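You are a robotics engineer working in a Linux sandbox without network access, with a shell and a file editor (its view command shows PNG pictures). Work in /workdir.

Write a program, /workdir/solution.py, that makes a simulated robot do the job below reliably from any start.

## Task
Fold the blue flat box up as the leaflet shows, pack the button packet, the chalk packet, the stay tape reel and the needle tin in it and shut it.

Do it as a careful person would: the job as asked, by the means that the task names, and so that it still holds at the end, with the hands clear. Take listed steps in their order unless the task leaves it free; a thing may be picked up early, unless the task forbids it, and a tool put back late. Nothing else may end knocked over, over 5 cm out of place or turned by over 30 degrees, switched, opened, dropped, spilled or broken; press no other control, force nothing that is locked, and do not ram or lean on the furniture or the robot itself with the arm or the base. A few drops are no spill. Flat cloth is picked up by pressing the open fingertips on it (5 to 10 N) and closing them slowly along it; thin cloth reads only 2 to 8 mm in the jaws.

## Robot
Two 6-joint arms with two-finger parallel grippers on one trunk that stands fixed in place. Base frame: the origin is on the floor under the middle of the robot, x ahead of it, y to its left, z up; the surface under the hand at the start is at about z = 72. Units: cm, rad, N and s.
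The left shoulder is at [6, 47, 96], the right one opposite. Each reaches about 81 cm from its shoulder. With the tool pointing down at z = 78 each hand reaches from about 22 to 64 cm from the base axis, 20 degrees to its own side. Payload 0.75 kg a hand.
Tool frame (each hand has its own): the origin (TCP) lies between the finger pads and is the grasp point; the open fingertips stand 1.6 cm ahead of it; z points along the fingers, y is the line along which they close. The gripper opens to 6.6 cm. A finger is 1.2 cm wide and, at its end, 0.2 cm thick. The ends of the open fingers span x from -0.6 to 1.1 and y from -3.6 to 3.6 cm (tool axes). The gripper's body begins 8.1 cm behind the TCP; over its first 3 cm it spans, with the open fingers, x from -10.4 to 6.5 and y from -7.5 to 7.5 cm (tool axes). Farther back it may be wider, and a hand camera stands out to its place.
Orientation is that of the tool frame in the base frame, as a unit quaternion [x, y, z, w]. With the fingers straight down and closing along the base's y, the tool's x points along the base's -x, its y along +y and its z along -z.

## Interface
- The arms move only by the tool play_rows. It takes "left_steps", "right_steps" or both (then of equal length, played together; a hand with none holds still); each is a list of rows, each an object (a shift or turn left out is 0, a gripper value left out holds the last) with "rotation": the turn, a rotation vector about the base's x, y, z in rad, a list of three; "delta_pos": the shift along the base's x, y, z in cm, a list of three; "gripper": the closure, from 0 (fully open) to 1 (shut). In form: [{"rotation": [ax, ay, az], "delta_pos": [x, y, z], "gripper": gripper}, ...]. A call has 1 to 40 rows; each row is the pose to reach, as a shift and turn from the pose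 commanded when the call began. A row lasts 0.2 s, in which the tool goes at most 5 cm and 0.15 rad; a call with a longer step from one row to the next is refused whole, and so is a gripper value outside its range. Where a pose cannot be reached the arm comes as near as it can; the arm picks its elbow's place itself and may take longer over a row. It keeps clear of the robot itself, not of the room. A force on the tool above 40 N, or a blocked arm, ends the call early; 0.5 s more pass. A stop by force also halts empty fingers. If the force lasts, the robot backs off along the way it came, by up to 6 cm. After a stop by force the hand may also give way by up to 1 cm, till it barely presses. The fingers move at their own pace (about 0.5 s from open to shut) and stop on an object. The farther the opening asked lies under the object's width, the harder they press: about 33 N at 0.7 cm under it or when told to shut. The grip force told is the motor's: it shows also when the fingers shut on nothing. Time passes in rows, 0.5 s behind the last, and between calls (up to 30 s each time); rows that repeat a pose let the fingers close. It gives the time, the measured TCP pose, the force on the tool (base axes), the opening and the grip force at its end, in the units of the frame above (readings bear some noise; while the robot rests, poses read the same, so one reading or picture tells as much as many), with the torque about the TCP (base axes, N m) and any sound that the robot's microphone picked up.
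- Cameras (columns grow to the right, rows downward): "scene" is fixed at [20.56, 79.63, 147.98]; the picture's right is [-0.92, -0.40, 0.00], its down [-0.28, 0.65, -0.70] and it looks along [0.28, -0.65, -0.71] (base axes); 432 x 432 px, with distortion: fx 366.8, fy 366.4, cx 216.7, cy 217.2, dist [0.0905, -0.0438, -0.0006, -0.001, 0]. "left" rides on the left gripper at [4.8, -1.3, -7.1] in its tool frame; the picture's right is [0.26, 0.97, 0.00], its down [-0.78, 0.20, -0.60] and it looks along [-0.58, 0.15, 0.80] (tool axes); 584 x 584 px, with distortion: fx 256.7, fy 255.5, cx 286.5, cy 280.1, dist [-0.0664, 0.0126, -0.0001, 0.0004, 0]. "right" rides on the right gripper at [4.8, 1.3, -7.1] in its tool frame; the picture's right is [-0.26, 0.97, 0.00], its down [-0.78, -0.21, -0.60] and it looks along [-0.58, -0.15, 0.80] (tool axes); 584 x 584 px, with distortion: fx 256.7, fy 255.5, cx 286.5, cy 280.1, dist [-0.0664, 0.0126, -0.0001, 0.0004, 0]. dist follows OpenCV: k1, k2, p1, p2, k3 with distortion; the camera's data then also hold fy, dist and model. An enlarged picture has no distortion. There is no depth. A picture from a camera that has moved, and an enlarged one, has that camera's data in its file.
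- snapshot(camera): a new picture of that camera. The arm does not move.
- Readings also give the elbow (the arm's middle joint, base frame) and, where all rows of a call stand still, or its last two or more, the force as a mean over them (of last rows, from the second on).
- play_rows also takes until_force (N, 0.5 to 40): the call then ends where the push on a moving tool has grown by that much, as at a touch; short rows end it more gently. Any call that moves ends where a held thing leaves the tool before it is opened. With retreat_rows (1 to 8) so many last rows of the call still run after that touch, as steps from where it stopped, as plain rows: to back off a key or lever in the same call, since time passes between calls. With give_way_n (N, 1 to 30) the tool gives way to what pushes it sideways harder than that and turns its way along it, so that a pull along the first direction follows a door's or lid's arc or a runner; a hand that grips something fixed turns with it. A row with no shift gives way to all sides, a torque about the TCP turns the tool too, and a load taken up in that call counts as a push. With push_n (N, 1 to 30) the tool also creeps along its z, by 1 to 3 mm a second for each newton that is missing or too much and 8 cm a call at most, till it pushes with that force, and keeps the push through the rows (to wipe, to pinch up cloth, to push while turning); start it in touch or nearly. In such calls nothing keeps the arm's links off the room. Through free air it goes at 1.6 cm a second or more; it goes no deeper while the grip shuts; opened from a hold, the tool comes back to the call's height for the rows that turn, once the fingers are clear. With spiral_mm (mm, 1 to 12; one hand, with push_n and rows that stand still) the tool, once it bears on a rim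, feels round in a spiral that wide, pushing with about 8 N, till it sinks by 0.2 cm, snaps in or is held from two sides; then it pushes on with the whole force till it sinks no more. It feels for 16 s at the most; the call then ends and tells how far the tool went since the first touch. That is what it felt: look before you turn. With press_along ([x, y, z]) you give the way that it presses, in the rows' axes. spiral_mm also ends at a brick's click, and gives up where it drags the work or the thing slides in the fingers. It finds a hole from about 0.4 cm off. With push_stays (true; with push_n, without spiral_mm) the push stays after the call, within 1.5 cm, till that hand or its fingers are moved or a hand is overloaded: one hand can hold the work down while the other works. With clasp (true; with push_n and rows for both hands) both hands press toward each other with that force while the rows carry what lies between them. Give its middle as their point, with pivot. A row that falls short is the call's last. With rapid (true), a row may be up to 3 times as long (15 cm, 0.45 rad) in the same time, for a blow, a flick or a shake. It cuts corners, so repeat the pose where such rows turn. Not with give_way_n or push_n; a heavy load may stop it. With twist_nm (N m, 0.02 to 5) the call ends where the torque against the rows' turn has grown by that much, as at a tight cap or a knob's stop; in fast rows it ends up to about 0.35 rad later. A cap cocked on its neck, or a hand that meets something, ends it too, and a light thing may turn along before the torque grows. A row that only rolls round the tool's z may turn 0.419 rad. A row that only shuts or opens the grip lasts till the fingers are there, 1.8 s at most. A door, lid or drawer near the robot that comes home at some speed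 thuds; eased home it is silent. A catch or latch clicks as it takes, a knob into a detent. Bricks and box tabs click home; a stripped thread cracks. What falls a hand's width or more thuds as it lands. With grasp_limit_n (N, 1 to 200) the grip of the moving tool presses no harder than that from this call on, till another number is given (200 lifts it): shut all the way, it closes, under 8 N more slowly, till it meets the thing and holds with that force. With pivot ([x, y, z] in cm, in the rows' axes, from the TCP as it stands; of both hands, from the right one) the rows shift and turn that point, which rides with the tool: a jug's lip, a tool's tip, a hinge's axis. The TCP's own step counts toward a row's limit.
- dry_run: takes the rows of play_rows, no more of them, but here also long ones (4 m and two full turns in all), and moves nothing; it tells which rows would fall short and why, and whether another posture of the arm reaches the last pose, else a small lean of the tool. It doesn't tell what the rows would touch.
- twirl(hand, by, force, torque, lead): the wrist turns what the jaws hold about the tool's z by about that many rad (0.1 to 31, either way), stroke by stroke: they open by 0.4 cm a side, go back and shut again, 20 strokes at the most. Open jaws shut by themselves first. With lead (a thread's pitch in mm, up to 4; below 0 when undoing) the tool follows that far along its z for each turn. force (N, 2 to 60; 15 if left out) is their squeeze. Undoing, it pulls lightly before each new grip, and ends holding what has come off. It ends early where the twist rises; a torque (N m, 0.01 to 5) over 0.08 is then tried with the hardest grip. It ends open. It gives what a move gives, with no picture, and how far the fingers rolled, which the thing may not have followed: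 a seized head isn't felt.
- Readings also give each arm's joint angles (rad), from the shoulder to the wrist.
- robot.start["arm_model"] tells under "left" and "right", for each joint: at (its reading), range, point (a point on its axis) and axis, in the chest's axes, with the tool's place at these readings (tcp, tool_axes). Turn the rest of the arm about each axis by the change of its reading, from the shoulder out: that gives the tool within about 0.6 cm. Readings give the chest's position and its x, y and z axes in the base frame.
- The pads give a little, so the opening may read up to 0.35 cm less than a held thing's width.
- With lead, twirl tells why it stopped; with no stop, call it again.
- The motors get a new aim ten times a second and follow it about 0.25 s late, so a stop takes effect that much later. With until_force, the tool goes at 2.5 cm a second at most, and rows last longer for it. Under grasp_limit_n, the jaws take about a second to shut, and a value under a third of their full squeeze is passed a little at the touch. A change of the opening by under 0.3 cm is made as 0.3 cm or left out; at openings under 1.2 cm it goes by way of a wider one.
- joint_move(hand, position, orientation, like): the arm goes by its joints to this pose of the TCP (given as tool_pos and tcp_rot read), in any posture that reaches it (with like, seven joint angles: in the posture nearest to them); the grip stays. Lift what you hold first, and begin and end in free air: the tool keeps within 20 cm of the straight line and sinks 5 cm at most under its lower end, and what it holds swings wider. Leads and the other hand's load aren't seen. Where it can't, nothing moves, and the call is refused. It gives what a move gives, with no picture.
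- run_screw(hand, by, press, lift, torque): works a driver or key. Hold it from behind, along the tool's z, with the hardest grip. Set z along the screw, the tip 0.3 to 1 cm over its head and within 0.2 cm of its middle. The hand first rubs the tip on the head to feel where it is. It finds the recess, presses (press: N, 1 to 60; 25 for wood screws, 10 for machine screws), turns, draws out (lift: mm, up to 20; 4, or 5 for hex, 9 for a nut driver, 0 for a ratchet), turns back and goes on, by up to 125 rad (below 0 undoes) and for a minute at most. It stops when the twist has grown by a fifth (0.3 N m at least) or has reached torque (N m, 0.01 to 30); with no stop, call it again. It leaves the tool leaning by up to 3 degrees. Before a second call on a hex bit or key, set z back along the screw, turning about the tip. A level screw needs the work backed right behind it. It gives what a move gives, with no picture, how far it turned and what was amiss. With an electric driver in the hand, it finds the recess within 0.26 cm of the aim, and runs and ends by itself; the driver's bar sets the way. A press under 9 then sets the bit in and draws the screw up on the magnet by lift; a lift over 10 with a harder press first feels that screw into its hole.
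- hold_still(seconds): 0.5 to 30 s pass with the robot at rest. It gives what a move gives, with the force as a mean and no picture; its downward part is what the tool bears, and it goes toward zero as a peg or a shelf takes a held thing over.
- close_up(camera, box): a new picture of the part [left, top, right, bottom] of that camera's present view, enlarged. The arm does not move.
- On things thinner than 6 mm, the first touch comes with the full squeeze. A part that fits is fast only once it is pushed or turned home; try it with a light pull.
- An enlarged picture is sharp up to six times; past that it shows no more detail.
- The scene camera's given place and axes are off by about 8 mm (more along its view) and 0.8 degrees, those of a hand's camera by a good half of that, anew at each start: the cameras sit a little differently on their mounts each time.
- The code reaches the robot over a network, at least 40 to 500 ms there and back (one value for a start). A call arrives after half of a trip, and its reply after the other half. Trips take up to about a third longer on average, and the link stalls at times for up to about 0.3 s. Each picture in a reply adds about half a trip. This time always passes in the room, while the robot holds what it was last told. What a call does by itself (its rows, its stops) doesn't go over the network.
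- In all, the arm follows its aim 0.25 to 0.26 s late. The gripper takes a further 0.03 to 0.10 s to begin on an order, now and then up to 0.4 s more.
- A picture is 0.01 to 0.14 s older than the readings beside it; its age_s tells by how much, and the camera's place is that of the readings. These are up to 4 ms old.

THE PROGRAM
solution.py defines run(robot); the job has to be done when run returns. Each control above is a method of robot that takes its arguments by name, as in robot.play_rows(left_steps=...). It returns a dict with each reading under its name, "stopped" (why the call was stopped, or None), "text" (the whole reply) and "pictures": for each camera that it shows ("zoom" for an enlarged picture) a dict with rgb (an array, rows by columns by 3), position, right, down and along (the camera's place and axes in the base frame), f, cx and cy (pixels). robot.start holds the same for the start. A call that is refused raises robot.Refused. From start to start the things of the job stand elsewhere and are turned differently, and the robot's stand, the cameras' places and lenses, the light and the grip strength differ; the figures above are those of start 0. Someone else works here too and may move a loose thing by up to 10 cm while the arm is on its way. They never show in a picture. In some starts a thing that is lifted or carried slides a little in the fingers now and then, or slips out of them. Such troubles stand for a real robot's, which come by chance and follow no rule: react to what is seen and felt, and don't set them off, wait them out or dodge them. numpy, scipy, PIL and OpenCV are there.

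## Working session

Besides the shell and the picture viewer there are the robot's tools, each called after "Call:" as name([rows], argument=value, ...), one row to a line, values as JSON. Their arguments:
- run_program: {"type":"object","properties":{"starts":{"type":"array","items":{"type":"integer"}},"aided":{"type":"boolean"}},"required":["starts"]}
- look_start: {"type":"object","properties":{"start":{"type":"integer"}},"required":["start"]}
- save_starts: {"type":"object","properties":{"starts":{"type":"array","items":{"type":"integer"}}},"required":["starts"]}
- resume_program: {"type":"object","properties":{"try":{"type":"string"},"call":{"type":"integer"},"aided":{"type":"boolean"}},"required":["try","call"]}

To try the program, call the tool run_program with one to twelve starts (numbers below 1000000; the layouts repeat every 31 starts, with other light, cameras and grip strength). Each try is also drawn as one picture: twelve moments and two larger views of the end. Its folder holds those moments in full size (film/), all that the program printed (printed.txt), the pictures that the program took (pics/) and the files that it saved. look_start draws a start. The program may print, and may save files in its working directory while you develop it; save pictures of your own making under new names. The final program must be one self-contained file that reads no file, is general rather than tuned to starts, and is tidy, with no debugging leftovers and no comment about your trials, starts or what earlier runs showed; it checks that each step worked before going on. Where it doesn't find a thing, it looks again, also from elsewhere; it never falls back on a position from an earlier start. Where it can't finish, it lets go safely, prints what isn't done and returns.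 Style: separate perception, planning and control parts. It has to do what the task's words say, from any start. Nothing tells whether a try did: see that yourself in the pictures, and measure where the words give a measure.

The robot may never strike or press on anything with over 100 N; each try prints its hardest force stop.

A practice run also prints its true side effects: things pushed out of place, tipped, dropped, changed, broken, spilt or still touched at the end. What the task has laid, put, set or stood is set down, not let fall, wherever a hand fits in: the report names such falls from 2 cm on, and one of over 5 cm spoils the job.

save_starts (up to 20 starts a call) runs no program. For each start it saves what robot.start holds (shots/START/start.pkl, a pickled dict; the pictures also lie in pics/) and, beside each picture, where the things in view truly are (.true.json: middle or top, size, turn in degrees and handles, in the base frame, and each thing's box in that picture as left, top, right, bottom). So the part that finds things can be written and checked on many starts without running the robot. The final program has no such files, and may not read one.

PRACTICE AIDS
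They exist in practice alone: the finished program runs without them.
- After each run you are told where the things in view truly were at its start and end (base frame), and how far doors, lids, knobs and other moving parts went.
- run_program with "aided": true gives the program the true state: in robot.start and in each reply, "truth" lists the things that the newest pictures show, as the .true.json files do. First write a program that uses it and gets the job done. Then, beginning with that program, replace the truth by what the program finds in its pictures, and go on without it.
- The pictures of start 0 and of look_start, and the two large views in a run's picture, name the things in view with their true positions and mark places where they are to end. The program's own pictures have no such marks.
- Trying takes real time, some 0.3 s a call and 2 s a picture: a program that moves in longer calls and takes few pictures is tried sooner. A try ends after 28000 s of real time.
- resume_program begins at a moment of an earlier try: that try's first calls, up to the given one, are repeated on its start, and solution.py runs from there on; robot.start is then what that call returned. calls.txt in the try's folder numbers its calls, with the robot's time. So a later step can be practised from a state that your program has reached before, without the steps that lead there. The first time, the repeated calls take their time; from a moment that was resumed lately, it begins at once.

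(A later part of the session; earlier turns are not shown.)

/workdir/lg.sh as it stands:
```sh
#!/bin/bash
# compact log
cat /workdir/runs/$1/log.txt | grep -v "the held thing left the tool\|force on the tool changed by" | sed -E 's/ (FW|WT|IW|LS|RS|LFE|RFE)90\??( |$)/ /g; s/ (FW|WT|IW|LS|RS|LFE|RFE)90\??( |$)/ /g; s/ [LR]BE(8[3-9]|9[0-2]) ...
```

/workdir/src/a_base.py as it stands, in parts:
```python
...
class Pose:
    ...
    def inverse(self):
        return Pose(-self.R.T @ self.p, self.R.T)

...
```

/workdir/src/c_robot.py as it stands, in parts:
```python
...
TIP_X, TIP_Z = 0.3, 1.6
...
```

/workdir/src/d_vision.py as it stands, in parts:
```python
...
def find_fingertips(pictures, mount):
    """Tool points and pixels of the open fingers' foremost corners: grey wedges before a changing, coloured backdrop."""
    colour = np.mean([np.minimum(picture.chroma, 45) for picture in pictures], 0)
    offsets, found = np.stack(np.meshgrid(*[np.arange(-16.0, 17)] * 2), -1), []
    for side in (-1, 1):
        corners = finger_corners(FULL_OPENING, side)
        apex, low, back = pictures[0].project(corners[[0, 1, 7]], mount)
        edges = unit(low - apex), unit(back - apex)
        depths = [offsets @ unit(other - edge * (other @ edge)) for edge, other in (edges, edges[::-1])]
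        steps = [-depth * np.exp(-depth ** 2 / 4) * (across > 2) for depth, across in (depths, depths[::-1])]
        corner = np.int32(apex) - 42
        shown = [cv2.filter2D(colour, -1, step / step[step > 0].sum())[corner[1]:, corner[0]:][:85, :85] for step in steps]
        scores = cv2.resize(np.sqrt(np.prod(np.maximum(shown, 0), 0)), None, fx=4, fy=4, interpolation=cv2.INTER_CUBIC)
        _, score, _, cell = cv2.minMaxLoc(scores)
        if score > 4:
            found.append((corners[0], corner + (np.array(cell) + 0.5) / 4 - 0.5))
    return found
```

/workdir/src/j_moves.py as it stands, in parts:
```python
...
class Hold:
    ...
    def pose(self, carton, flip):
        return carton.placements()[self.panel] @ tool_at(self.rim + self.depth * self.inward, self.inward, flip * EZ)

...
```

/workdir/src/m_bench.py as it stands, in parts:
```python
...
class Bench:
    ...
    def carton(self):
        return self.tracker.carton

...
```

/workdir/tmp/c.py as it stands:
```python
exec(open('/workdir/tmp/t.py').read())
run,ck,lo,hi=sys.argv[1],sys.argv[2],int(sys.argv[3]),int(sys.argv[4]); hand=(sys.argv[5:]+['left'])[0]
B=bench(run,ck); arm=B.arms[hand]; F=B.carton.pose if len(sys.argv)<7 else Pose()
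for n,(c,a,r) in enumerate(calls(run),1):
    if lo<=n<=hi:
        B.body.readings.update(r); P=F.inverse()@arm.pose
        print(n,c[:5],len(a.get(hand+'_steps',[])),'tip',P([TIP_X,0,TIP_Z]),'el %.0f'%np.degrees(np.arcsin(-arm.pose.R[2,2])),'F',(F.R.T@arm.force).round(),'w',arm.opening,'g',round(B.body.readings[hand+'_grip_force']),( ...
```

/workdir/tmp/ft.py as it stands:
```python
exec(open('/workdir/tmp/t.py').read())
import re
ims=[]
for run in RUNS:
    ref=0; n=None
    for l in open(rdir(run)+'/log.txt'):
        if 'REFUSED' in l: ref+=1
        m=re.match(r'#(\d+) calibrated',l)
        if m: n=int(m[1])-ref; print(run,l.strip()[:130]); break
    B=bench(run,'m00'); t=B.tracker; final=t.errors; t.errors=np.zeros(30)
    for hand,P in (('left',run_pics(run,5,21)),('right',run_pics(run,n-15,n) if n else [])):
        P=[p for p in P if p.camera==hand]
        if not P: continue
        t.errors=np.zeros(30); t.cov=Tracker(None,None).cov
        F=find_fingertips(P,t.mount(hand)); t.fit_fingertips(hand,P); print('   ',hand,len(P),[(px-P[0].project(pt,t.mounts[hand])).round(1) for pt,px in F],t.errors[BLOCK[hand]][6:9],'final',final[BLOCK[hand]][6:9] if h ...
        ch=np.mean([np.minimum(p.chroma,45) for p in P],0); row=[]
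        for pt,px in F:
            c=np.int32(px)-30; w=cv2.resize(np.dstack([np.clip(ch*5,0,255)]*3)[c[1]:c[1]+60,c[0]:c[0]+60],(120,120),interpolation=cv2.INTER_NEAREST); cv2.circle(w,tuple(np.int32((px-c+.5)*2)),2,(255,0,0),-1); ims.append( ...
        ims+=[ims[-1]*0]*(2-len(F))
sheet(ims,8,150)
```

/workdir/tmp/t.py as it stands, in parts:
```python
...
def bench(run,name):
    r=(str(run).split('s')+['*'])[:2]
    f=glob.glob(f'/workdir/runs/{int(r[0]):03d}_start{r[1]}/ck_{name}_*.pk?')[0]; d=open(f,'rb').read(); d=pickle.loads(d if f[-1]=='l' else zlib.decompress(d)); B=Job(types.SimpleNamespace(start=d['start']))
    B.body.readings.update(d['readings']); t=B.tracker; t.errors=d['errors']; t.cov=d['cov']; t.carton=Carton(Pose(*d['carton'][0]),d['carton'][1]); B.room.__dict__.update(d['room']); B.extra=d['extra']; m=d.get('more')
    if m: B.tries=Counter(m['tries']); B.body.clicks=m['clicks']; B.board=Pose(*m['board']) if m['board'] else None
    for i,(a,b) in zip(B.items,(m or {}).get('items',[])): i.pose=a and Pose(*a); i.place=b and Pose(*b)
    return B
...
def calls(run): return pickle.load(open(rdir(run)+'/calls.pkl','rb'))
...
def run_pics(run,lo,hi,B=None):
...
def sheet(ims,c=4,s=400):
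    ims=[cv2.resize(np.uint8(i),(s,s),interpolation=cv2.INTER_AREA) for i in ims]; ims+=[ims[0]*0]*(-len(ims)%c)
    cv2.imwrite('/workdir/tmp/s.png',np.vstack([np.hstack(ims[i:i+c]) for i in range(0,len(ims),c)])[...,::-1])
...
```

View /workdir/tmp/s.png

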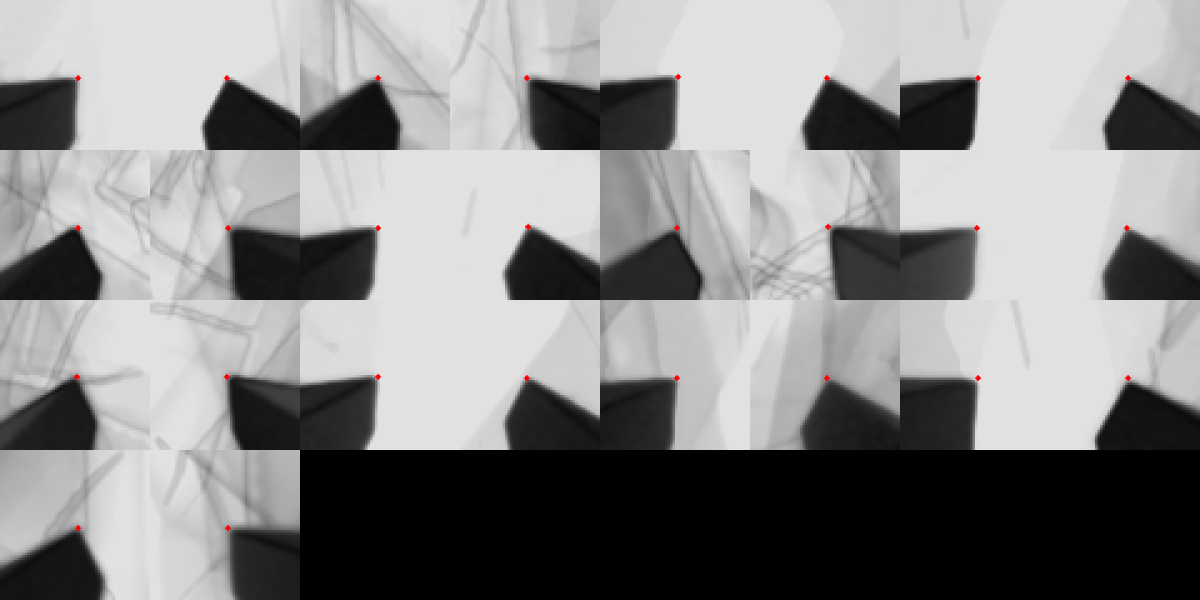

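```bash
cd /workdir; sed -i 's/corner = np.int32(apex) - 42/corner = np.int32(apex) - 60/; s/\[:85, :85\]/[:121, :121]/; s/if score > 4:/if score > 8:/' src/d_vision.py; python3 tmp/ft.py | grep -v calibrated | cut -c1-70 | tail -4; python3 tmp/c.py 80s63 t31 740 790 right base | cut -c1-130; ./sheet.py -r 080_start63 'v_*spot*' -s 330 -c 4 | tail -1
```

```text
    left 7 [array([-2.5, -0.5]), array([-8.2, -2.4])] [ 0.16  0.16 -0.
    left 6 [array([-4.4, -5.4]), array([ 5.5, -2.5])] [-0.34  0.06  0.
    left 7 [array([ -1.6, -28. ]), array([ 30.2, -17.7])] [-1.47 -0.16
    right 7 [array([-2.3, -9.2]), array([  7.7, -12.7])] [-0.49 -0.23 
740 hold_ 0 tip [ 42.61 -22.37  85.66] el 64 F [ 1.  0. -0.] w 6.6 g 0 
741 joint 0 tip [ 43.34 -12.91  78.46] el 63 F [-2. -1.  2.] w 6.6 g 0 
742 snaps 0 tip [ 43.34 -12.91  78.46] el 63 F [-2. -1.  2.] w 6.6 g 0 
743 play_ 6 tip [ 43.58 -12.49  75.12] el 62 F [-2. -3.  2.] w 6.6 g 0 
744 play_ 2 tip [ 43.66 -12.35  75.14] el 62 F [-2. -4.  2.] w 6.6 g 0 
745 play_ 6 tip [ 43.7  -12.31  73.55] el 62 F [-3. -4.  3.] w 6.6 g 0 
746 play_ 3 tip [ 43.79 -12.09  73.6 ] el 62 F [-1. -2.  1.] w 4.0 g 9 
747 play_ 21 tip [33.7   8.44 78.77] el 63 F [-4. -7.  1.] w 4.0 g 9 
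748 snaps 0 tip [33.7   8.44 78.77] el 63 F [-4. -7.  1.] w 4.0 g 9 
749 play_ 7 tip [33.66  8.89 74.83] el 61 F [1. 1. 2.] w 4.0 g 9 
750 play_ 2 tip [33.52  8.5  74.19] el 62 F [-0. -3.  2.] w 4.0 g 8 
751 play_ 2 tip [33.48  8.47 74.1 ] el 63 F [-1. -2.  2.] w 4.0 g 9 
752 play_ 6 tip [33.48  8.74 72.98] el 62 F [-4. -7.  5.] w 4.0 g 8 
753 play_ 3 tip [33.45  8.74 72.79] el 62 F [ 1. -2.  3.] w 5.1 g 0 
754 play_ 4 tip [33.27  8.56 78.46] el 63 F [ 2.  3. -3.] w 5.1 g 0 
755 play_ 1 tip [33.39  8.53 78.51] el 63 F [ 2.  5. -3.] w 6.6 g 0 
756 snaps 0 tip [33.39  8.53 78.51] el 63 F [ 2.  5. -3.] w 6.6 g 0 
757 hold_ 0 tip [33.43  8.57 78.69] el 63 F [ 3.  6. -3.] w 6.6 g 0 
758 joint 0 tip [39.46 -5.92 85.43] el 72 F [ 4.  6. -2.] w 6.6 g 0 
759 joint 0 tip [ 38.44 -23.45  78.6 ] el 62 F [-0.  1.  1.] w 6.6 g 0 
760 snaps 0 tip [ 38.44 -23.45  78.6 ] el 62 F [-0.  1.  1.] w 6.6 g 0 
761 hold_ 0 tip [ 38.4  -23.54  78.53] el 62 F [ 1. -1.  1.] w 6.6 g 0 
762 joint 0 tip [ 40.78 -22.29  78.27] el 62 F [-4. -5.  1.] w 6.6 g 0 
763 snaps 0 tip [ 40.78 -22.29  78.27] el 62 F [-4. -5.  1.] w 6.6 g 0 
764 play_ 6 tip [ 41.54 -22.13  75.26] el 61 F [-3. -3.  2.] w 6.6 g 0 
765 play_ 2 tip [ 41.75 -21.87  74.99] el 62 F [ 2.  3. -0.] w 6.6 g 0 
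766 play_ 2 tip [ 41.58 -22.    75.06] el 62 F [ 3.  1. -0.] w 6.6 g 0 
767 play_ 6 tip [ 41.59 -21.96  74.64] el 62 F [-2. -1.  2.] w 6.59 g 0 stopped in row 6 (right hand): the force on the to
768 play_ 5 tip [ 41.74 -21.89  74.59] el 62 F [-1.  0.  3.] w 6.59 g 0 stopped in row 5 (right hand): the force on the to
769 play_ 5 tip [ 41.83 -21.85  74.58] el 62 F [-3. -2. 10.] w 6.56 g 0 
770 play_ 2 tip [ 41.29 -22.26  74.81] el 61 F [-0. -0. -1.] w 6.6 g 0 
771 play_ 3 tip [ 41.3  -22.25  74.84] el 61 F [ 1.  0. -2.] w 0.0 g 0 
772 play_ 1 tip [ 41.4  -22.19  74.82] el 61 F [ 2.  2. -1.] w 6.59 g 0 
773 play_ 3 tip [ 41.14 -22.4   79.35] el 60 F [-0. -0. -3.] w 6.59 g 0 
774 play_ 1 tip [ 41.14 -22.38  79.39] el 60 F [ 1.  0. -4.] w 6.59 g 0 
775 snaps 0 tip [ 41.14 -22.38  79.39] el 60 F [ 1.  0. -4.] w 6.59 g 0 
776 hold_ 0 tip [ 41.2  -22.33  79.51] el 60 F [ 1.  1. -3.] w 6.59 g 0 
777 joint 0 tip [ 41.34 -21.97  78.67] el 62 F [1. 0. 2.] w 6.59 g 0 
778 snaps 0 tip [ 41.34 -21.97  78.67] el 62 F [1. 0. 2.] w 6.59 g 0 
779 play_ 6 tip [ 41.15 -22.18  74.54] el 62 F [-3. -3.  2.] w 6.59 g 0 
780 play_ 2 tip [ 41.39 -22.03  74.58] el 62 F [-3. -2.  2.] w 6.59 g 0 
781 play_ 2 tip [ 41.57 -22.05  74.63] el 62 F [-3. -2. -0.] w 6.59 g 0 
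782 play_ 6 tip [ 41.82 -21.99  74.41] el 62 F [-0. -0. -0.] w 6.59 g 0 stopped in row 5 (right hand): the force on the to
783 play_ 5 tip [ 41.85 -21.98  74.39] el 62 F [ 0. -1. -0.] w 6.59 g 0 stopped in row 4 (right hand): the force on the to
784 play_ 5 tip [ 41.95 -21.88  74.34] el 62 F [1. 1. 1.] w 6.59 g 0 stopped in row 5 (right hand): the force on the to
785 play_ 3 tip [ 41.67 -22.15  78.94] el 61 F [-1.  1. -3.] w 6.59 g 0 
786 play_ 1 tip [ 41.67 -22.17  79.01] el 61 F [-0.  1. -3.] w 6.59 g 0 
787 snaps 0 tip [ 41.67 -22.17  79.01] el 61 F [-0.  1. -3.] w 6.59 g 0 
788 hold_ 0 tip [ 41.74 -22.1   79.09] el 61 F [-0. -0. -3.] w 6.59 g 0 
789 joint 0 tip [ 41.67 -22.    78.66] el 62 F [ 1. -0.  2.] w 6.59 g 0 
790 snaps 0 tip [ 41.67 -22.    78.66] el 62 F [ 1. -0.  2.] w 6.59 g 0 
/workdir/runs/080_start63 0
```

```bash
cd /workdir; cat > tmp/v.py <<'E'
exec(open('/workdir/tmp/t.py').read())
ims=[]
for a in sys.argv[1:]:
    run,n=a.split(':'); n=int(n); P=run_pics(run,n-1,n+1); ims.append(P[0].rgb); print(P[0].n,P[0].camera)
sheet(ims,3,520)
E
./lg.sh 080_start74 150 | grep -E "REFUSED|spot" | head -24; python3 tmp/v.py 80s63:695 80s63:737 80s63:739 80s63:763 80s63:879 80s63:881
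```

```text
   REFUSED joint_move was refused: it found no way there; nothing moved {'position': array([19.61, 29.15, 86.9 ]), 'like': array([ 1.63,  0.03,  0.  ,
   REFUSED joint_move was refused: it found no way there; nothing moved {'position': array([19.61, 29.15, 86.9 ]), 'like': array([ 1.63,  0.03,  0.  ,
   REFUSED joint_move was refused: it found no way there; nothing moved {'position': array([19.61, 29.15, 86.9 ]), 'like': array([ 1.63,  0.03,  0.  ,
  #678 spot button l r15 0.00 NO T(26.9,8.6,73.6 y-101 t0)
  #678 spot needle l r15 0.15 NO T(35.3,7.0,73.6 y-101 t0)
  #678 spot chalk  l r15 0.81 at [33.4 -1.2 72. ] err [-0.3  0.2 -0.8] -2 
  #678 spot stay t l r15 0.16 NO T(25.3,0.2,73.6 y-101 t0)
  #680 spot button l r15 0.00 NO T(26.9,8.6,73.6 y-101 t0)
  #680 spot needle l r15 0.18 NO T(35.3,7.0,73.6 y-101 t0)
  #680 spot stay t l r15 0.47 NO T(25.3,0.2,73.6 y-101 t0)
  #683 spot button r r15 0.00 NO T(26.9,8.6,73.6 y-101 t0)
  #683 spot needle r r15 0.18 NO T(35.3,7.0,73.6 y-101 t0)
  #683 spot stay t r r15 0.49 NO T(25.3,0.2,73.6 y-101 t0)
  #686 spot button l r15 -0.00 NO T(26.9,8.6,73.6 y-101 t0)
  #686 spot needle l r15 0.37 NO T(35.3,7.0,73.6 y-101 t0)
  #686 spot stay t l r15 0.20 NO T(25.3,0.2,73.6 y-101 t0)
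  #688 spot button l r15 -0.00 NO T(26.9,8.6,73.6 y-101 t0)
  #688 spot needle l r15 0.26 NO T(35.3,7.0,73.6 y-101 t0)
  #688 spot stay t l r15 0.27 NO T(25.3,0.2,73.6 y-101 t0)
  #690 spot button l r15 -0.00 NO T(26.9,8.6,73.6 y-101 t0)
  #690 spot needle l r15 0.09 NO T(35.3,7.0,73.6 y-101 t0)
  #690 spot stay t l r15 0.15 NO T(25.3,0.2,73.6 y-101 t0)
  #692 spot button l r15 0.00 NO T(26.9,8.6,73.6 y-101 t0)
  #692 spot needle l r15 0.20 NO T(35.3,7.0,73.6 y-101 t0)
695 left
737 right
739 right
763 right
879 right
881 right
```

View /workdir/tmp/s.png

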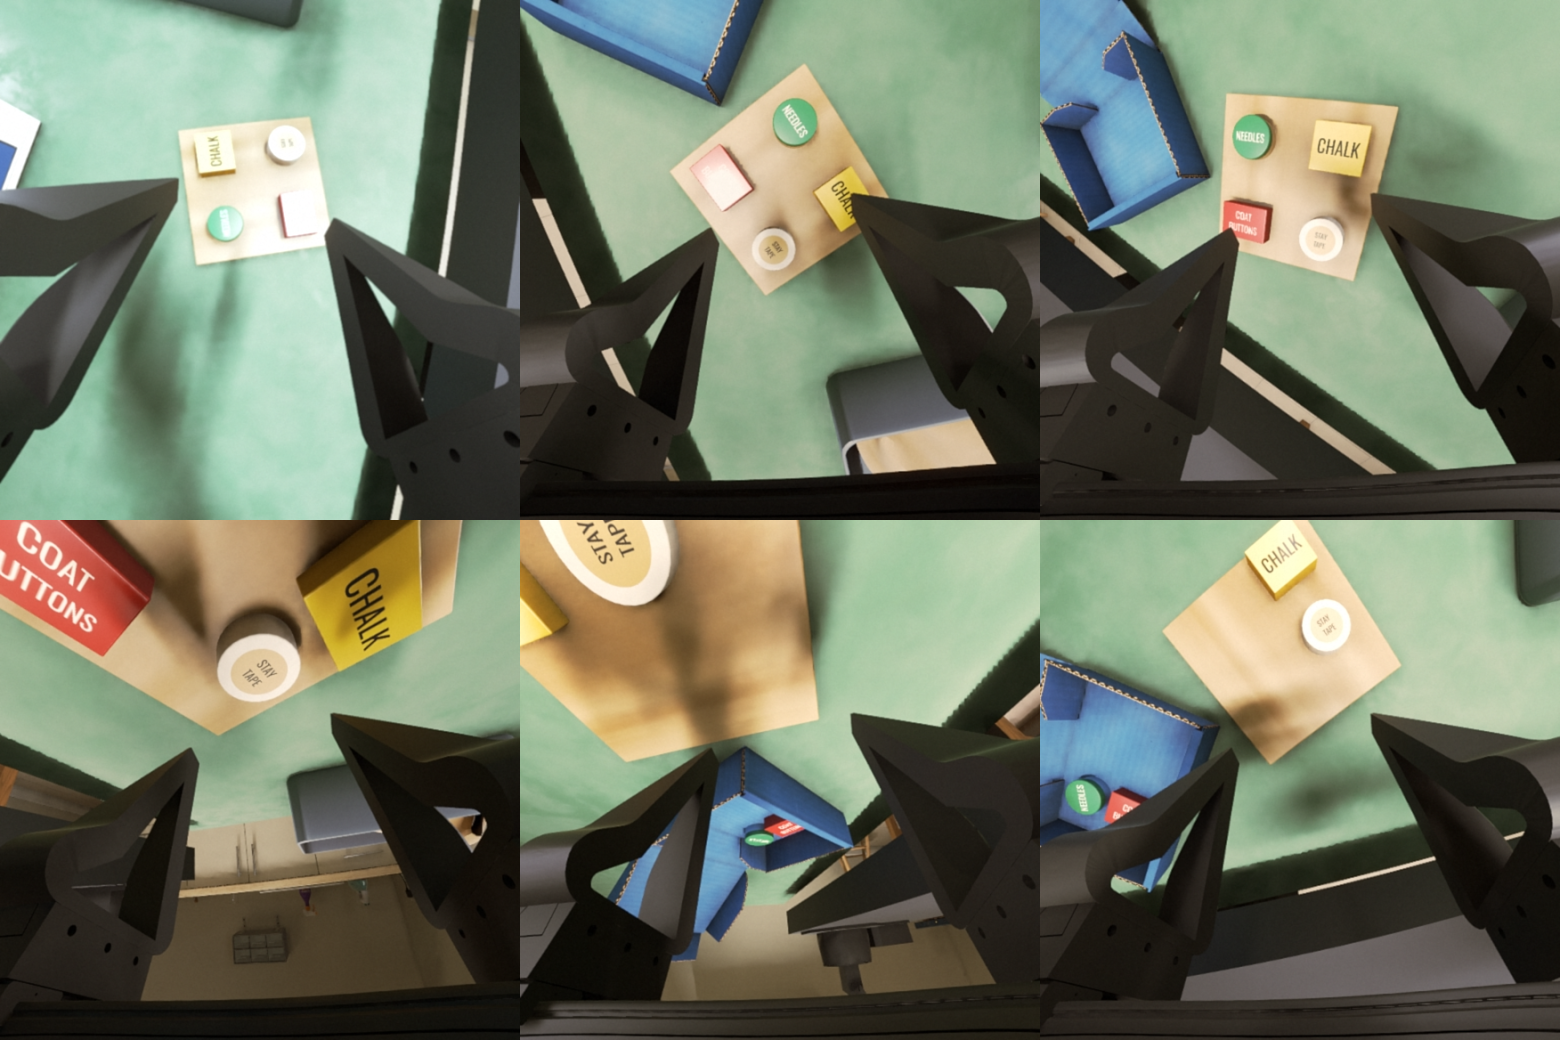

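```bash
cd /workdir; cat > tmp/c2.py <<'E'
exec(open('/workdir/tmp/t.py').read())
run,ck,lo,hi=sys.argv[1],sys.argv[2],int(sys.argv[3]),int(sys.argv[4])
B=bench(run,ck); F=B.carton.pose
for n,(c,a,r) in enumerate(calls(run),1):
    if n<=hi: B.body.readings.update(r)
    if lo<=n<=hi:
        hand='left' if 'left_steps' in a or a.get('hand')=='left' or a.get('camera')=='left' else 'right'; arm=B.arms[hand]; P=F.inverse()@arm.pose
        print(n,hand[0],c[:5],len(a.get(hand+'_steps',[])),'tip',P([TIP_X,0,TIP_Z]).round(1),'el %.0f'%np.degrees(np.arcsin(-arm.pose.R[2,2])),'F',(F.R.T@arm.force).round(),'w',round(arm.opening,1),(r.get('stopped') or '')[:50])
E
python3 tmp/c2.py 80s63 c44 904 934; ls runs/080_start63/*see*
```

```text
904 l joint 0 tip [-35.2  34.1  30.3] el 89 F [3. 3. 1.] w 6.6 
905 r joint 0 tip [  2.3 -10.8   7.7] el 49 F [1. 0. 2.] w 6.6 
906 r snaps 0 tip [  2.3 -10.8   7.7] el 49 F [1. 0. 2.] w 6.6 
907 l joint 0 tip [-0.5 27.6 16.3] el 55 F [-6. -2. -0.] w 6.6 
908 l snaps 0 tip [-0.5 27.6 16.3] el 55 F [-6. -2. -0.] w 6.6 
909 r play_ 5 tip [ 0.2 -8.7  2.8] el 49 F [-0. -2.  2.] w 0.4 
910 r play_ 2 tip [ 0.1 -8.2  3. ] el 49 F [ 1. -3.  1.] w 0.4 
911 l play_ 8 tip [ 0.1 24.6  5.6] el 55 F [ 1. -0.  2.] w 5.5 
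912 l play_ 2 tip [ 0.1 24.5  5.3] el 55 F [1. 1. 3.] w 5.5 
913 l play_ 40 tip [0.3 9.3 8.1] el 55 F [1. 2. 3.] w 5.5 
914 l play_ 14 tip [0.6 6.7 6.5] el 55 F [-4.  6.  8.] w 5.5 
915 l play_ 2 tip [0.6 6.6 6.5] el 55 F [-2. 10. 13.] w 5.5 
916 l play_ 2 tip [0.6 6.6 6.5] el 55 F [-2. 12. 17.] w 5.5 
917 r play_ 6 tip [ -0.1 -11.5   6.7] el 49 F [-0.  4. -4.] w 0.4 
918 r snaps 0 tip [ -0.1 -11.5   6.7] el 49 F [-0.  4. -4.] w 0.4 
919 r play_ 7 tip [  0.1 -13.6  13.3] el 57 F [ 1. -0. -3.] w 4.6 
920 r snaps 0 tip [  0.1 -13.6  13.3] el 57 F [ 1. -0. -3.] w 4.6 
921 l snaps 0 tip [0.2 4.  6.5] el 54 F [-3.  5. 13.] w 5.5 
922 r play_ 9 tip [  0.1 -10.9   8.3] el 47 F [-0.  0.  2.] w 0.3 
923 r play_ 8 tip [ -0.1 -11.2   2.8] el 49 F [ 0. -4.  2.] w 0.3 
924 l play_ 5 tip [0.3 3.7 6.2] el 54 F [-7.  9. 19.] w 5.5 
925 r play_ 2 tip [ -0.2 -11.1   2.7] el 49 F [  3. -10.   5.] w 0.2 
926 l play_ 2 tip [0.3 3.6 6.1] el 54 F [-11.  12.  27.] w 5.5 
927 r play_ 2 tip [ -0.2 -11.1   2.8] el 49 F [  5. -15.   5.] w 0.2 
928 l play_ 2 tip [0.4 3.6 6.1] el 54 F [-11.  14.  32.] w 5.6 
929 r play_ 6 tip [ -1.5 -13.3   7.4] el 47 F [-0.  4. -4.] w 0.3 
930 r snaps 0 tip [ -1.5 -13.3   7.4] el 47 F [-0.  4. -4.] w 0.3 
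931 r play_ 7 tip [ -0.8 -16.2  13.4] el 56 F [-1.  0. -3.] w 4.6 
932 r snaps 0 tip [ -0.8 -16.2  13.4] el 56 F [-1.  0. -3.] w 4.6 
933 l snaps 0 tip [-1.1  1.4  3.1] el 56 F [1. 1. 1.] w 5.5 
934 r play_ 2 tip [  0.4 -16.7  16.4] el 55 F [-0.  4. -2.] w 4.6 
runs/080_start63/v_005_see.jpg
runs/080_start63/v_006_see.jpg
runs/080_start63/v_007_see.jpg
runs/080_start63/v_008_see.jpg
runs/080_start63/v_016_see.jpg
runs/080_start63/v_017_see.jpg
```

```bash
cd /workdir; python3 - <<'E'
exec(open('/workdir/tmp/t.py').read())
P=run_pics('80s63',918,921); ims=[p.rgb for p in P]
ims+= [cv2.imread(f)[...,::-1] for f in sorted(glob.glob('runs/080_start63/film/*'))[-4:-1]]
sheet(ims,3,584)
E
./lg.sh 080_start63 250 | sed -n '/^c50/,$p' | grep -v unsure; for r in 079_start68 079_start72 080_start79 078_start67; do ./lg.sh $r 220 | sed -n '/^c[0-9]/,$p' | grep -v unsure | head -12; done
```

```text
c50 #1044 close right
   #1063 see ['133:0.66+0.21'] BW28 LID16 FLAP62 | BW=91 LID=42 FLAP=61 LLW=76 RLW=85
    e(4,0.6) e(10,0.85) 132/61 132/61 MISHAP:see_lid/see_lid
    v2:0.80 BW45 LID23 FLAP59 | BW=47 LID=22 FLAP=61 LLW=76 RLW=85 (27.6,-1.3,-35)[-0.5,-0.2,-0] FW
   ! 1081 play_rows stopped in row 2 (left hand): the force on the tool passed its limit at 44 N (the readings are from after the stop); the commanded pose is now the measured one []
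m51 #1074 drag >(32,4,-35) e(1,0.48) MISHAP:play/drag v2:0.80 (27.8,-2.1,-34)[-0.4,-0.2,-1] BW45 LID23 FLAP59 LLW76 RLW85
   ! 1097 play_rows stopped in row 2 (left hand): the force on the tool passed its limit at 44 N (the readings are from after the stop); the commanded pose is now the measured one []
m52 #1090 drag >(32,4,-34) e(1,0.37) MISHAP:play/drag v2:0.79 (28.1,-2.6,-34)[-0.4,-0.2,-1] BW45 LID22 FLAP60 LLW77 RLW85
   ! 1113 play_rows stopped in row 2 (left hand): the force on the tool passed its limit at 41 N (the readings are from after the stop); the commanded pose is now the measured one []
m53 #1106 drag >(32,4,-34) e(1,0.29) MISHAP:play/drag v2:0.79 (28.3,-3.1,-35)[-0.4,-0.1,-0] BW44 LID22 FLAP60 LLW77 RLW85
#1121 LET GO no place was found for the box that both hands reach
#1132 LET GO no place was found for the box that both hands reach
#1144 LET GO no place was found for the box that both hands reach
TROUBLE the lid would not stay down
end #1155 clock 2523.9 real 3579
c39 #839 close left
   #857 see ['144:0.64+0.70'] BW91 LID53 FLAP91 | BW=90 LID=53 FLAP=64 LLW=87 RLW=87
   #869 see ['165:0.72+0.91', '144:0.69+0.72'] BW87 LID78 FLAP77 | BW=86 LID=78 FLAP=89 LLW=87 RLW=87
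   ! 871 play_rows stopped in row 9 (left hand): the force on the tool passed its limit at 47 N (the readings are from after the stop); the commanded pose is now the measured one []
    e(1,0.97) e(0,0.47) 144/64 144/64 143/64 153/65 158/75 158/107 168/112 172/92 171/92 171/93 164/89 164/89 164/89 MISHAP:play/trace
    v2:0.74 BW84 LID77 FLAP80 | BW=86 LID=79 FLAP=89 LLW=87? RLW=87 (33.8,21.0,176)[-0.3,-0.4,-0] FW
c40 #882 close left
   #899 see ['143:0.74+0.97'] BW87 LID56 FLAP65 | BW=87 LID=56 FLAP=66 LLW=87 RLW=87
   #912 see ['170:0.78+0.92', '160:0.61+0.65'] BW87 LID83 FLAP93 | BW=86 LID=84 FLAP=92 LLW=88 RLW=88
    e(1,0.97) glance 0.16 e(0,0.33) 143/66 143/66 143/66 153/66 157/76 157/114 168/125 171/92 170/92 170/92 170/92 170/92 170/92 182/86
    v2:0.87 BW85 LID93 FLAP86 | BW=87 LID=94 FLAP=85 LLW=88? RLW=88 (33.7,22.6,174)[-0.2,-0.4,-1] FW
undone []
c47 #1043 close left
    e(1,0.73) glance 0.16 e(4,0.64) MOVED
    v5:0.23 BW37 LID-0 FLAP63 | BW=35? LID=-1 FLAP=64 LLW=84? RLW=84 (31.9,21.0,-165)[-2.6,-0.9,-5] F
#1053 LET GO the box was lost from sight
c48 #1065 close left
   #1082 see ['152:0.89+0.93'] BW93 LID60 FLAP76 | BW=90 LID=62 FLAP=64 LLW=87 RLW=87
   #1095 see ['172:0.92+0.95', '161:0.67+0.61'] BW89 LID83 FLAP97 | BW=87 LID=86 FLAP=91 LLW=88 RLW=88
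    e(1,0.73) e(4,0.64) 153/64 152/64 152/64 154/64 157/74 158/108 168/112 170/93 170/92 172/91 172/91 172/91 172/91 180/87
    v2:0.84 BW86 LID92 FLAP86 | BW=87 LID=93 FLAP=86 LLW=88 RLW=88? (28.0,21.1,-174)[-0.5,-0.1,-1] F
undone []
end #1110 clock 2348.7 real 3022
c37 #863 close right
   #881 see ['142:0.89+0.98'] BW89 LID53 FLAP70 | BW=90 LID=51 FLAP=64 LLW=87 RLW=87
   #894 see ['177:0.97+0.92', '153:0.83+0.44'] BW88 LID89 FLAP93 | BW=87 LID=90 FLAP=89 LLW=88 RLW=88
    e(0,0.52) glance 0.16 e(2,0.96) 143/64 142/64 140/64 152/68 163/77 160/121 165/121 171/96 170/95 177/90 176/89 176/89 176/89 180/87
    v2:0.95 BW86 LID93 FLAP89 | BW=87 LID=93 FLAP=87 LLW=88 RLW=88? (31.1,7.0,-5)[0.1,-0.3,-0] 
undone []
end #908 clock 1876.6 real 2866
```

View /workdir/tmp/s.png

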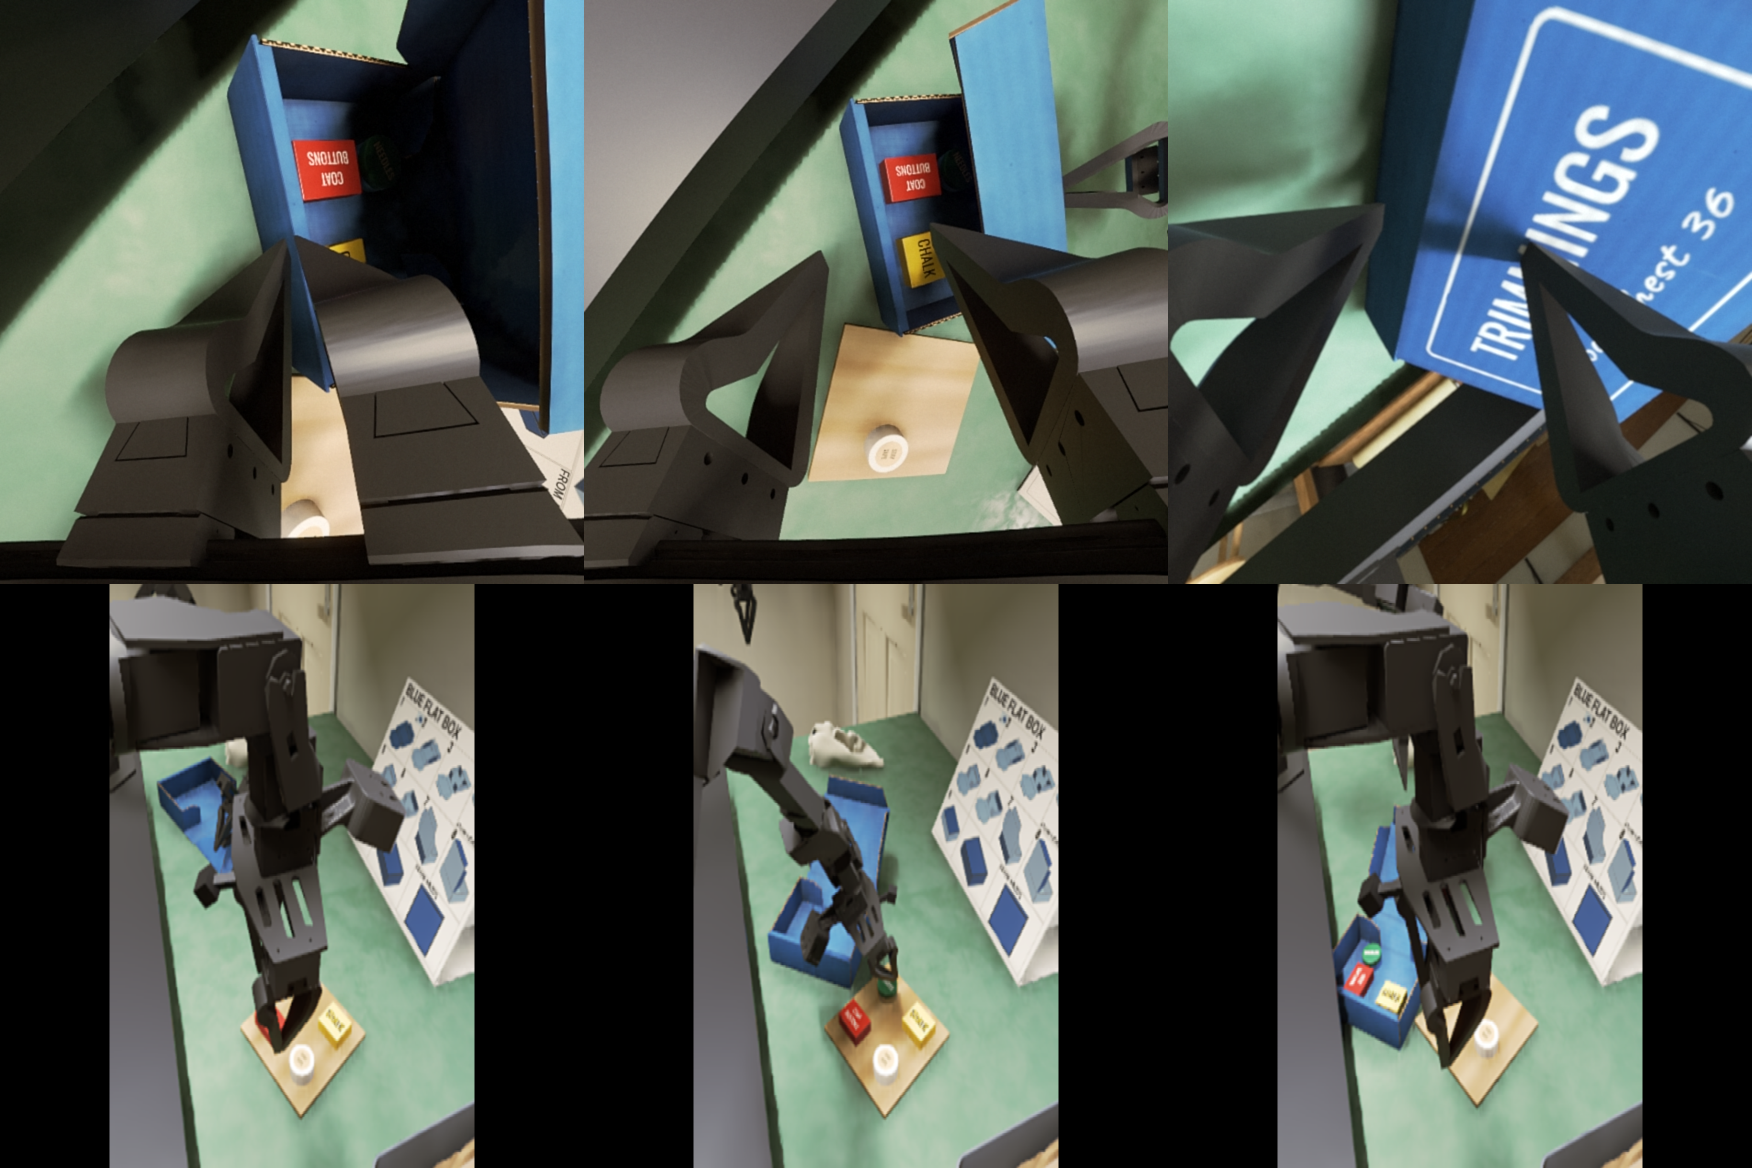

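```bash
cd /workdir; cat src/i_sites.py; cat mk.py lg.sh; ./lg.sh 080_start79 200 | sed -n '/checkpoint folded/,/checkpoint packed/p' | cut -c1-130; python3 tmp/c2.py 80s79 c37 869 881; python3 tmp/c2.py 79s68 c40 888 899
```

```text
# ---------------------------------------------------------------- planning: ways to move, and sites for the carton

HAND_BOXES = np.array([[(-3.0, -7.5, -11.0), (3.0, 7.5, -8.1)], [(-10.4, -2.3, -12.0), (0.0, 2.3, -8.1)],
                       [(3.5, -3.0, -9.0), (6.5, 3.0, -6.0)], [(-4.0, -4.0, -22.0), (4.0, 4.0, -11.0)]])


def rim_points(carton, every=3):
    placed = list(carton.placements().values())
    R, p = np.array([pose.R for pose in placed]), np.array([pose.p for pose in placed])
    return np.einsum("nij,nj->ni", R[RIM_PANEL[::every]], RIM_POINT[::every]) + p[RIM_PANEL[::every]]


def hand_gap(pose, points):
    """How near the hand's body comes to any of the points."""
    local = pose.inverse()(points)[:, None]
    return np.maximum(HAND_BOXES[:, 0] - local, local - HAND_BOXES[:, 1]).max(-1).min()


def tool_gap(pose, points):
    """How near the hand's body or its fingers come to any of the points."""
    return min(hand_gap(pose, points), np.linalg.norm(points - pose.p + 1.5 * EZ, axis=1).min() - 1)


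def ceiling(carton):
    """The height at which the fingers pass over the carton and the small things on the table."""
    return max(TABLE_Z + 9, rim_points(carton)[:, 2].max() + 4.5)


class Way:
    """One way to make a move: the tool's poses, led in from above, and the carton's state at each."""

    def __init__(self, poses, states, lead=5.0, cost=0.0, clears=None, **details):
        self.poses, self.states, self.cost = poses, states, cost
        self.hover = poses[0].shifted(-lead * poses[0].R[:, 2])
        self.top = self.hover.shifted(EZ * max(0.0, (clears or ceiling(states[0])) - self.hover.p[2]))
        self.__dict__.update(details)

    def fits(self):
        """Whether the hand's body keeps off the carton."""
        pairs = list(zip([self.hover] + self.poses, self.states[:1] + self.states))
        return min(hand_gap(pose, rim_points(state)) for pose, state in pairs[::2] + pairs[-1:]) > 0.2

    def outline(self):
        states = self.states[::max(1, len(self.states) // 5)] + self.states[-1:]
        points = np.vstack([rim_points(state, 5) for state in states])
        points = points[np.argsort(points[:, 2])]
        return points[np.unique(np.round(points[:, :2] / 2), axis=0, return_index=True)[1]]

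    def merit(self, linkage, room, shifts=np.zeros((1, 3)), turns=np.eye(3)[None]):
        """The joints along the way and its ease, for the carton as it lies or moved by each turn and shift."""
        p, R = stacked(densified([self.top, self.top, self.hover, *self.poses], 2.0))
        return path_merit(linkage, room, np.einsum("gij,nj->gni", turns, p) + shifts[:, None], turns[:, None] @ R)


def easiest(ways, linkage, room, start):
    """Index, first posture and ease of the best of the ways, for an arm in the start posture."""
    rated = [(index, *way.merit(linkage, room)) for index, way in enumerate(ways) if way.fits()]
    if not rated:
        return None, None, -1.0
    index, q, ease = max(rated, key=lambda r: (
        min(r[2][0], 0.6) - ways[r[0]].cost * (r[2][0] > 0.1) - 0.02 * np.abs(r[1][0, 0] - start).sum()))
    return index, q[0, 0], float(ease[0])


def slide(carton, shift, yaw, shares):
    """Turns and shifts (shares along the last axis) that slide the carton by so much, spinning about its middle."""
    middle = rim_points(carton).mean(0)
    turns = spin(2, np.radians(np.multiply.outer(yaw, shares)))
    return turns, middle + np.asarray(shift)[..., None, :] * shares[:, None] - turns @ middle


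class Sites:
    """Places on the table that the carton could be slid to, and how well each suits some moves."""

    def __init__(self, carton, room, yaws=np.arange(-240, 241, 8)):
        self.carton, self.room = carton, room
        grid = np.array([(x, y, 0, yaw) for x in range(26, 57, 2) for y in range(0, 52, 2) for yaw in yaws], float)
        self.travels, self.yaws = (grid[:, :3] - rim_points(carton).mean(0)) * [1, 1, 0], grid[:, 3]
        self.turns, self.shifts = (a[:, 0] for a in slide(carton, self.travels, self.yaws, np.ones(1)))
        self.keep(self.moved(carton.pose.p[None])[:, 0, 0] > room.edge + 4)
        self.keep(room.berth(self.moved(rim_points(carton, 5))) > 1.0)

    def moved(self, points):
        return np.einsum("gij,nj->gni", self.turns, points) + self.shifts[:, None]

    def keep(self, chosen):
        self.travels, self.yaws, self.turns, self.shifts = (
            a[chosen] for a in (self.travels, self.yaws, self.turns, self.shifts))

    def ease(self, ways, linkage, wanted):
        """At each of the wanted sites, the ease of the best of the ways."""
        best = np.where(wanted, 0.0, 1.0)
        for way in filter(Way.fits, ways):
            roomy = np.minimum(self.room.berth(self.moved(way.outline())) / 4,
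                               (self.moved(stacked(way.poses)[0])[..., 0].min(1) - self.room.edge - 3) / 4)
            open_ = np.flatnonzero((roomy > best) & (best < 0.6))
            if len(open_):
                ease = way.merit(linkage, self.room, self.shifts[open_], self.turns[open_])[1] - way.cost
                best[open_] = np.maximum(best[open_], np.minimum(ease, roomy[open_]))
        return best * wanted

    def access(self, tools, linkage):
        """For each site, the ease of sliding the carton there with the hand in the best of these poses."""
        turns, shifts = slide(self.carton, self.travels, self.yaws, np.linspace(0, 1, 16))
        points = rim_points(self.carton, 7)
        berths = self.room.berth(np.einsum("gsij,nj->gsni", turns, points) + shifts[:, :, None])
        eases = [path_merit(linkage, self.room, turns @ tool.p + shifts, turns @ tool.R)[1] for tool in tools]
        return np.where(berths.min(1) >= np.minimum(0.5, berths[:, 0] - 0.3), np.max(eases, 0), -1.0)

    def distances(self, travel=(0, 0, 0), yaw=0.0):
        return np.linalg.norm(self.travels - travel, axis=1) + 0.25 * np.abs(self.yaws - yaw)

    def pose(self, index):
        return Pose(self.shifts[index], self.turns[index]) @ self.carton.pose
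#!/usr/bin/env python3
"""mk.py experiment.py [run checkpoint] : dev build.  mk.py final : tidy build"""
import sys,glob,zlib,base64,os
src=''.join(open(f).read() for f in sorted(glob.glob('/workdir/src/*.py')))
if sys.argv[1]!='final':
    src+=open('/workdir/dev/dev.py').read()+'\n'+''.join(open(f).read()+'\n' for f in sys.argv[1].split(','))
    if len(sys.argv)>2:
        r=(sys.argv[2].split('s')+['*'])[:2]; f=glob.glob(f'/workdir/runs/{int(r[0]):03d}_start{r[1]}/ck_{sys.argv[3]}_*.pk?')[0]; n=int(f[:-4].split('_')[-1])
        n=max(int(l.split()[0]) for l in open(os.path.dirname(f)+'/calls.txt') if 'hold_still' in l and int(l.split()[0])<=n)
        src+=f"\nCK={base64.b64encode((zlib.compress(open(f,'rb').read()) if f[-1]=='l' else open(f,'rb').read()))!r}\nCKN={n}\n"; print('resume',f.split('/')[-2],n)
compile(src,'solution.py','exec'); open('/workdir/solution.py','w').write(src)
#!/bin/bash
# compact log
cat /workdir/runs/$1/log.txt | grep -v "the held thing left the tool\|force on the tool changed by" | sed -E 's/ (FW|WT|IW|LS|RS|LFE|RFE)90\??( |$)/ /g; s/ (FW|WT|IW|LS|RS|LFE|RFE)90\??( |$)/ /g; s/ [LR]BE(8[3-9]|9[0-2])\??( |$)/ /g;s/ [LR]BE(8[3-9]|9[0-2])\??( |$)/ /g' | cut -c1-${2:-150}
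checkpoint folded 740
  #742 spot button l r15 0.98 at [41.1 -6.5 72.8] err [0.1 0.3 0. ] 0 
  #742 spot needle l r15 0.97 at [49.8 -7.1 72.8] err [0.2 0.2 0. ]  
  #742 spot chalk  l r15 0.90 at [ 49.3 -15.6  72.8] err [0.2 0.3 0. ] 0 
  #742 spot stay t l r15 0.98 at [ 40.8 -15.1  72.8] err [0.3 0.3 0. ]  
m32 #743 pinch >(32,8,-6) e(0,0.72) v2:0.88 (31.1,8.0,-5)[0.1,-0.1,0] BW38 FLAP65 LLW85? RLW85
#776 calibrated [ 0.3 -0.4  0.3 -0.9  0.2 -1.7] [-0.5  -0.19  0.37] sd [0.19 0.19 0.24 0.08 0.13 0.49] (31.1,7.9,-5)[0.1,-0.0,0] B
  #778 spot button r r15 0.16 NO T(41.0,-6.8,73.6 y-93 t0)
  #778 spot needle r r15 0.99 at [49.5 -7.3 72.8] err [-0.1  0.   0. ]  
  #778 spot chalk  r r15 0.97 at [ 49.  -15.8  72.8] err [-0.1  0.1  0. ] 1 
  #778 spot stay t r r15 0.96 at [ 40.4 -15.4  72.8] err [-0.1 -0.   0. ]  
  #780 spot button r r15 0.79 at [41.1 -7.  72.8] err [ 0.1 -0.2  0. ] -2 
t33 #781 button packet right lean 28 e0.21 to [3.9 3.6 0.1]
  #783 spot button r r6 0.53 NO T(41.0,-6.8,73.6 y-93 t0)
  #783 spot button r r2 0.92 at [40.9 -6.8 72.8] err [-0.1  0.   0. ] -2 
  #798 spot button r r6 0.82 at [35.4 11.5 72.3] err [-0.1  0.2  0. ] 0 IN [ 3.9  3.9 -0.1]
    e(0,0.72) T(35.5,11.3,73.1 y-95 t0) (31.1,8.0,-5)[0.1,-0.1,0] BW38 FLAP65? LLW85? RLW85
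t34 #799 needle tin right lean 28 e0.47 to [-3.9  3.6  0.2]
  #802 spot needle r r6 0.97 at [49.6 -7.2 72.8] err [-0.   0.1  0. ]  
  #819 spot needle r r6 0.99 at [27.6 11.9 72.3] err [-0.1  0.   0. ]  IN [-3.8  3.6 -0. ]
    e(0,0.72) T(27.7,11.9,73.1 y-69 t0) (31.1,8.0,-5)[0.1,-0.1,0] BW38 FLAP65? LLW85 RLW85?
t35 #820 chalk packet right lean 15 e0.48 to [-3.9 -2.2  0.2]
  #823 spot chalk  r r6 0.97 at [ 49.  -15.7  72.8] err [-0.1  0.2  0. ] -2 
  #839 spot chalk  r r6 0.98 at [26.8  5.7 72.3] err [-0.2  0.   0. ] 0 IN [-4.  -2.6 -0. ]
    e(0,0.72) T(27.0,5.7,73.1 y-95 t0) (31.1,7.9,-5)[0.0,-0.1,0] BW38 FLAP65? LLW85? RLW85?
t36 #840 stay tape reel right lean 28 e0.64 to [ 3.9 -2.2  0.1]
  #843 spot stay t r r6 0.97 at [ 40.2 -15.4  72.8] err [-0.2  0.1  0. ]  
  #858 spot stay t r r6 0.99 at [34.7  5.3 72.3] err [-0.2  0.1  0. ]  IN [ 3.9 -2.2 -0. ]
    e(0,0.72) T(34.9,5.2,73.1 y-98 t0) (31.1,7.8,-5)[0.0,-0.4,-0] BW38 FLAP65? LLW85? RLW85?
  #861 spot button l r2 0.98 at [35.2 11.  72.3] err [-0.2  0.2  0. ] 0 IN [ 3.9  3.5 -0.1]
  #861 spot needle l r2 0.99 at [27.6 11.5 72.3] err [-0.   0.1  0. ]  IN [-3.8  3.4 -0. ]
  #861 spot chalk  l r2 0.99 at [26.8  5.4 72.3] err [-0.1  0.1  0. ] 0 IN [-4.  -2.8 -0. ]
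  #861 spot stay t l r2 0.99 at [34.8  5.3 72.3] err [-0.1  0.1  0. ]  IN [ 4.  -2.2 -0. ]
checkpoint packed 862
869 r play_ 5 tip [-0.2 -8.4  2.9] el 55 F [-2. -4.  4.] w 0.2 
870 r play_ 2 tip [-0.1 -8.2  2.9] el 55 F [-2. -4.  3.] w 0.2 
871 l play_ 9 tip [-0.1 23.9  5.4] el 45 F [-1.  1.  2.] w 5.5 
872 l play_ 40 tip [-0.4  8.9  7.4] el 46 F [-3.  5.  3.] w 5.5 
873 l play_ 14 tip [-0.1  5.7  5.3] el 50 F [0. 2. 1.] w 5.5 
874 r play_ 2 tip [-0.1 -8.1  2.9] el 55 F [ 1.  1. -0.] w 0.2 
875 l play_ 2 tip [-0.2  5.6  5.4] el 50 F [ 0.  3. -1.] w 5.5 
876 l play_ 2 tip [-0.2  5.3  5.6] el 50 F [-1.  3. -4.] w 5.5 
877 r play_ 6 tip [ -0.1 -11.7   6.3] el 55 F [ 2.  4. -4.] w 0.2 
878 r snaps 0 tip [ -0.1 -11.7   6.3] el 55 F [ 2.  4. -4.] w 0.2 
879 r play_ 8 tip [  0.2 -13.8  13.1] el 66 F [ 0. -0. -4.] w 4.6 
880 r snaps 0 tip [  0.2 -13.8  13.1] el 66 F [ 0. -0. -4.] w 4.6 
881 l snaps 0 tip [-0.3  4.9  6. ] el 49 F [-0.  1. -2.] w 5.5 
888 l play_ 2 tip [-0.  -7.8  2.9] el 55 F [ 3. -1.  2.] w 0.3 
889 r play_ 6 tip [-0.3  5.8  5. ] el 50 F [3. 9. 2.] w 5.5 
890 r play_ 2 tip [0.  5.7 4.9] el 50 F [2. 4. 1.] w 5.5 
891 r play_ 2 tip [0.1 5.6 5. ] el 49 F [4. 7. 1.] w 5.5 
892 r play_ 11 tip [-0.2  5.8  6. ] el 49 F [ 3. 10.  1.] w 5.5 
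893 r play_ 2 tip [-0.2  5.7  5.9] el 49 F [ 4. 10.  3.] w 5.5 
894 r play_ 2 tip [-0.2  5.5  5.9] el 49 F [-1.  2.  1.] w 5.5 
895 l play_ 6 tip [ -0.3 -11.1   6.5] el 55 F [-4.  0. -4.] w 0.3 
896 l snaps 0 tip [ -0.3 -11.1   6.5] el 55 F [-4.  0. -4.] w 0.3 
897 l play_ 7 tip [  0.4 -13.1  13.3] el 65 F [-0. -1. -4.] w 4.5 
898 l snaps 0 tip [  0.4 -13.1  13.3] el 65 F [-0. -1. -4.] w 4.5 
899 r snaps 0 tip [0.1 5.3 6. ] el 49 F [-0.  1.  1.] w 5.5 
```

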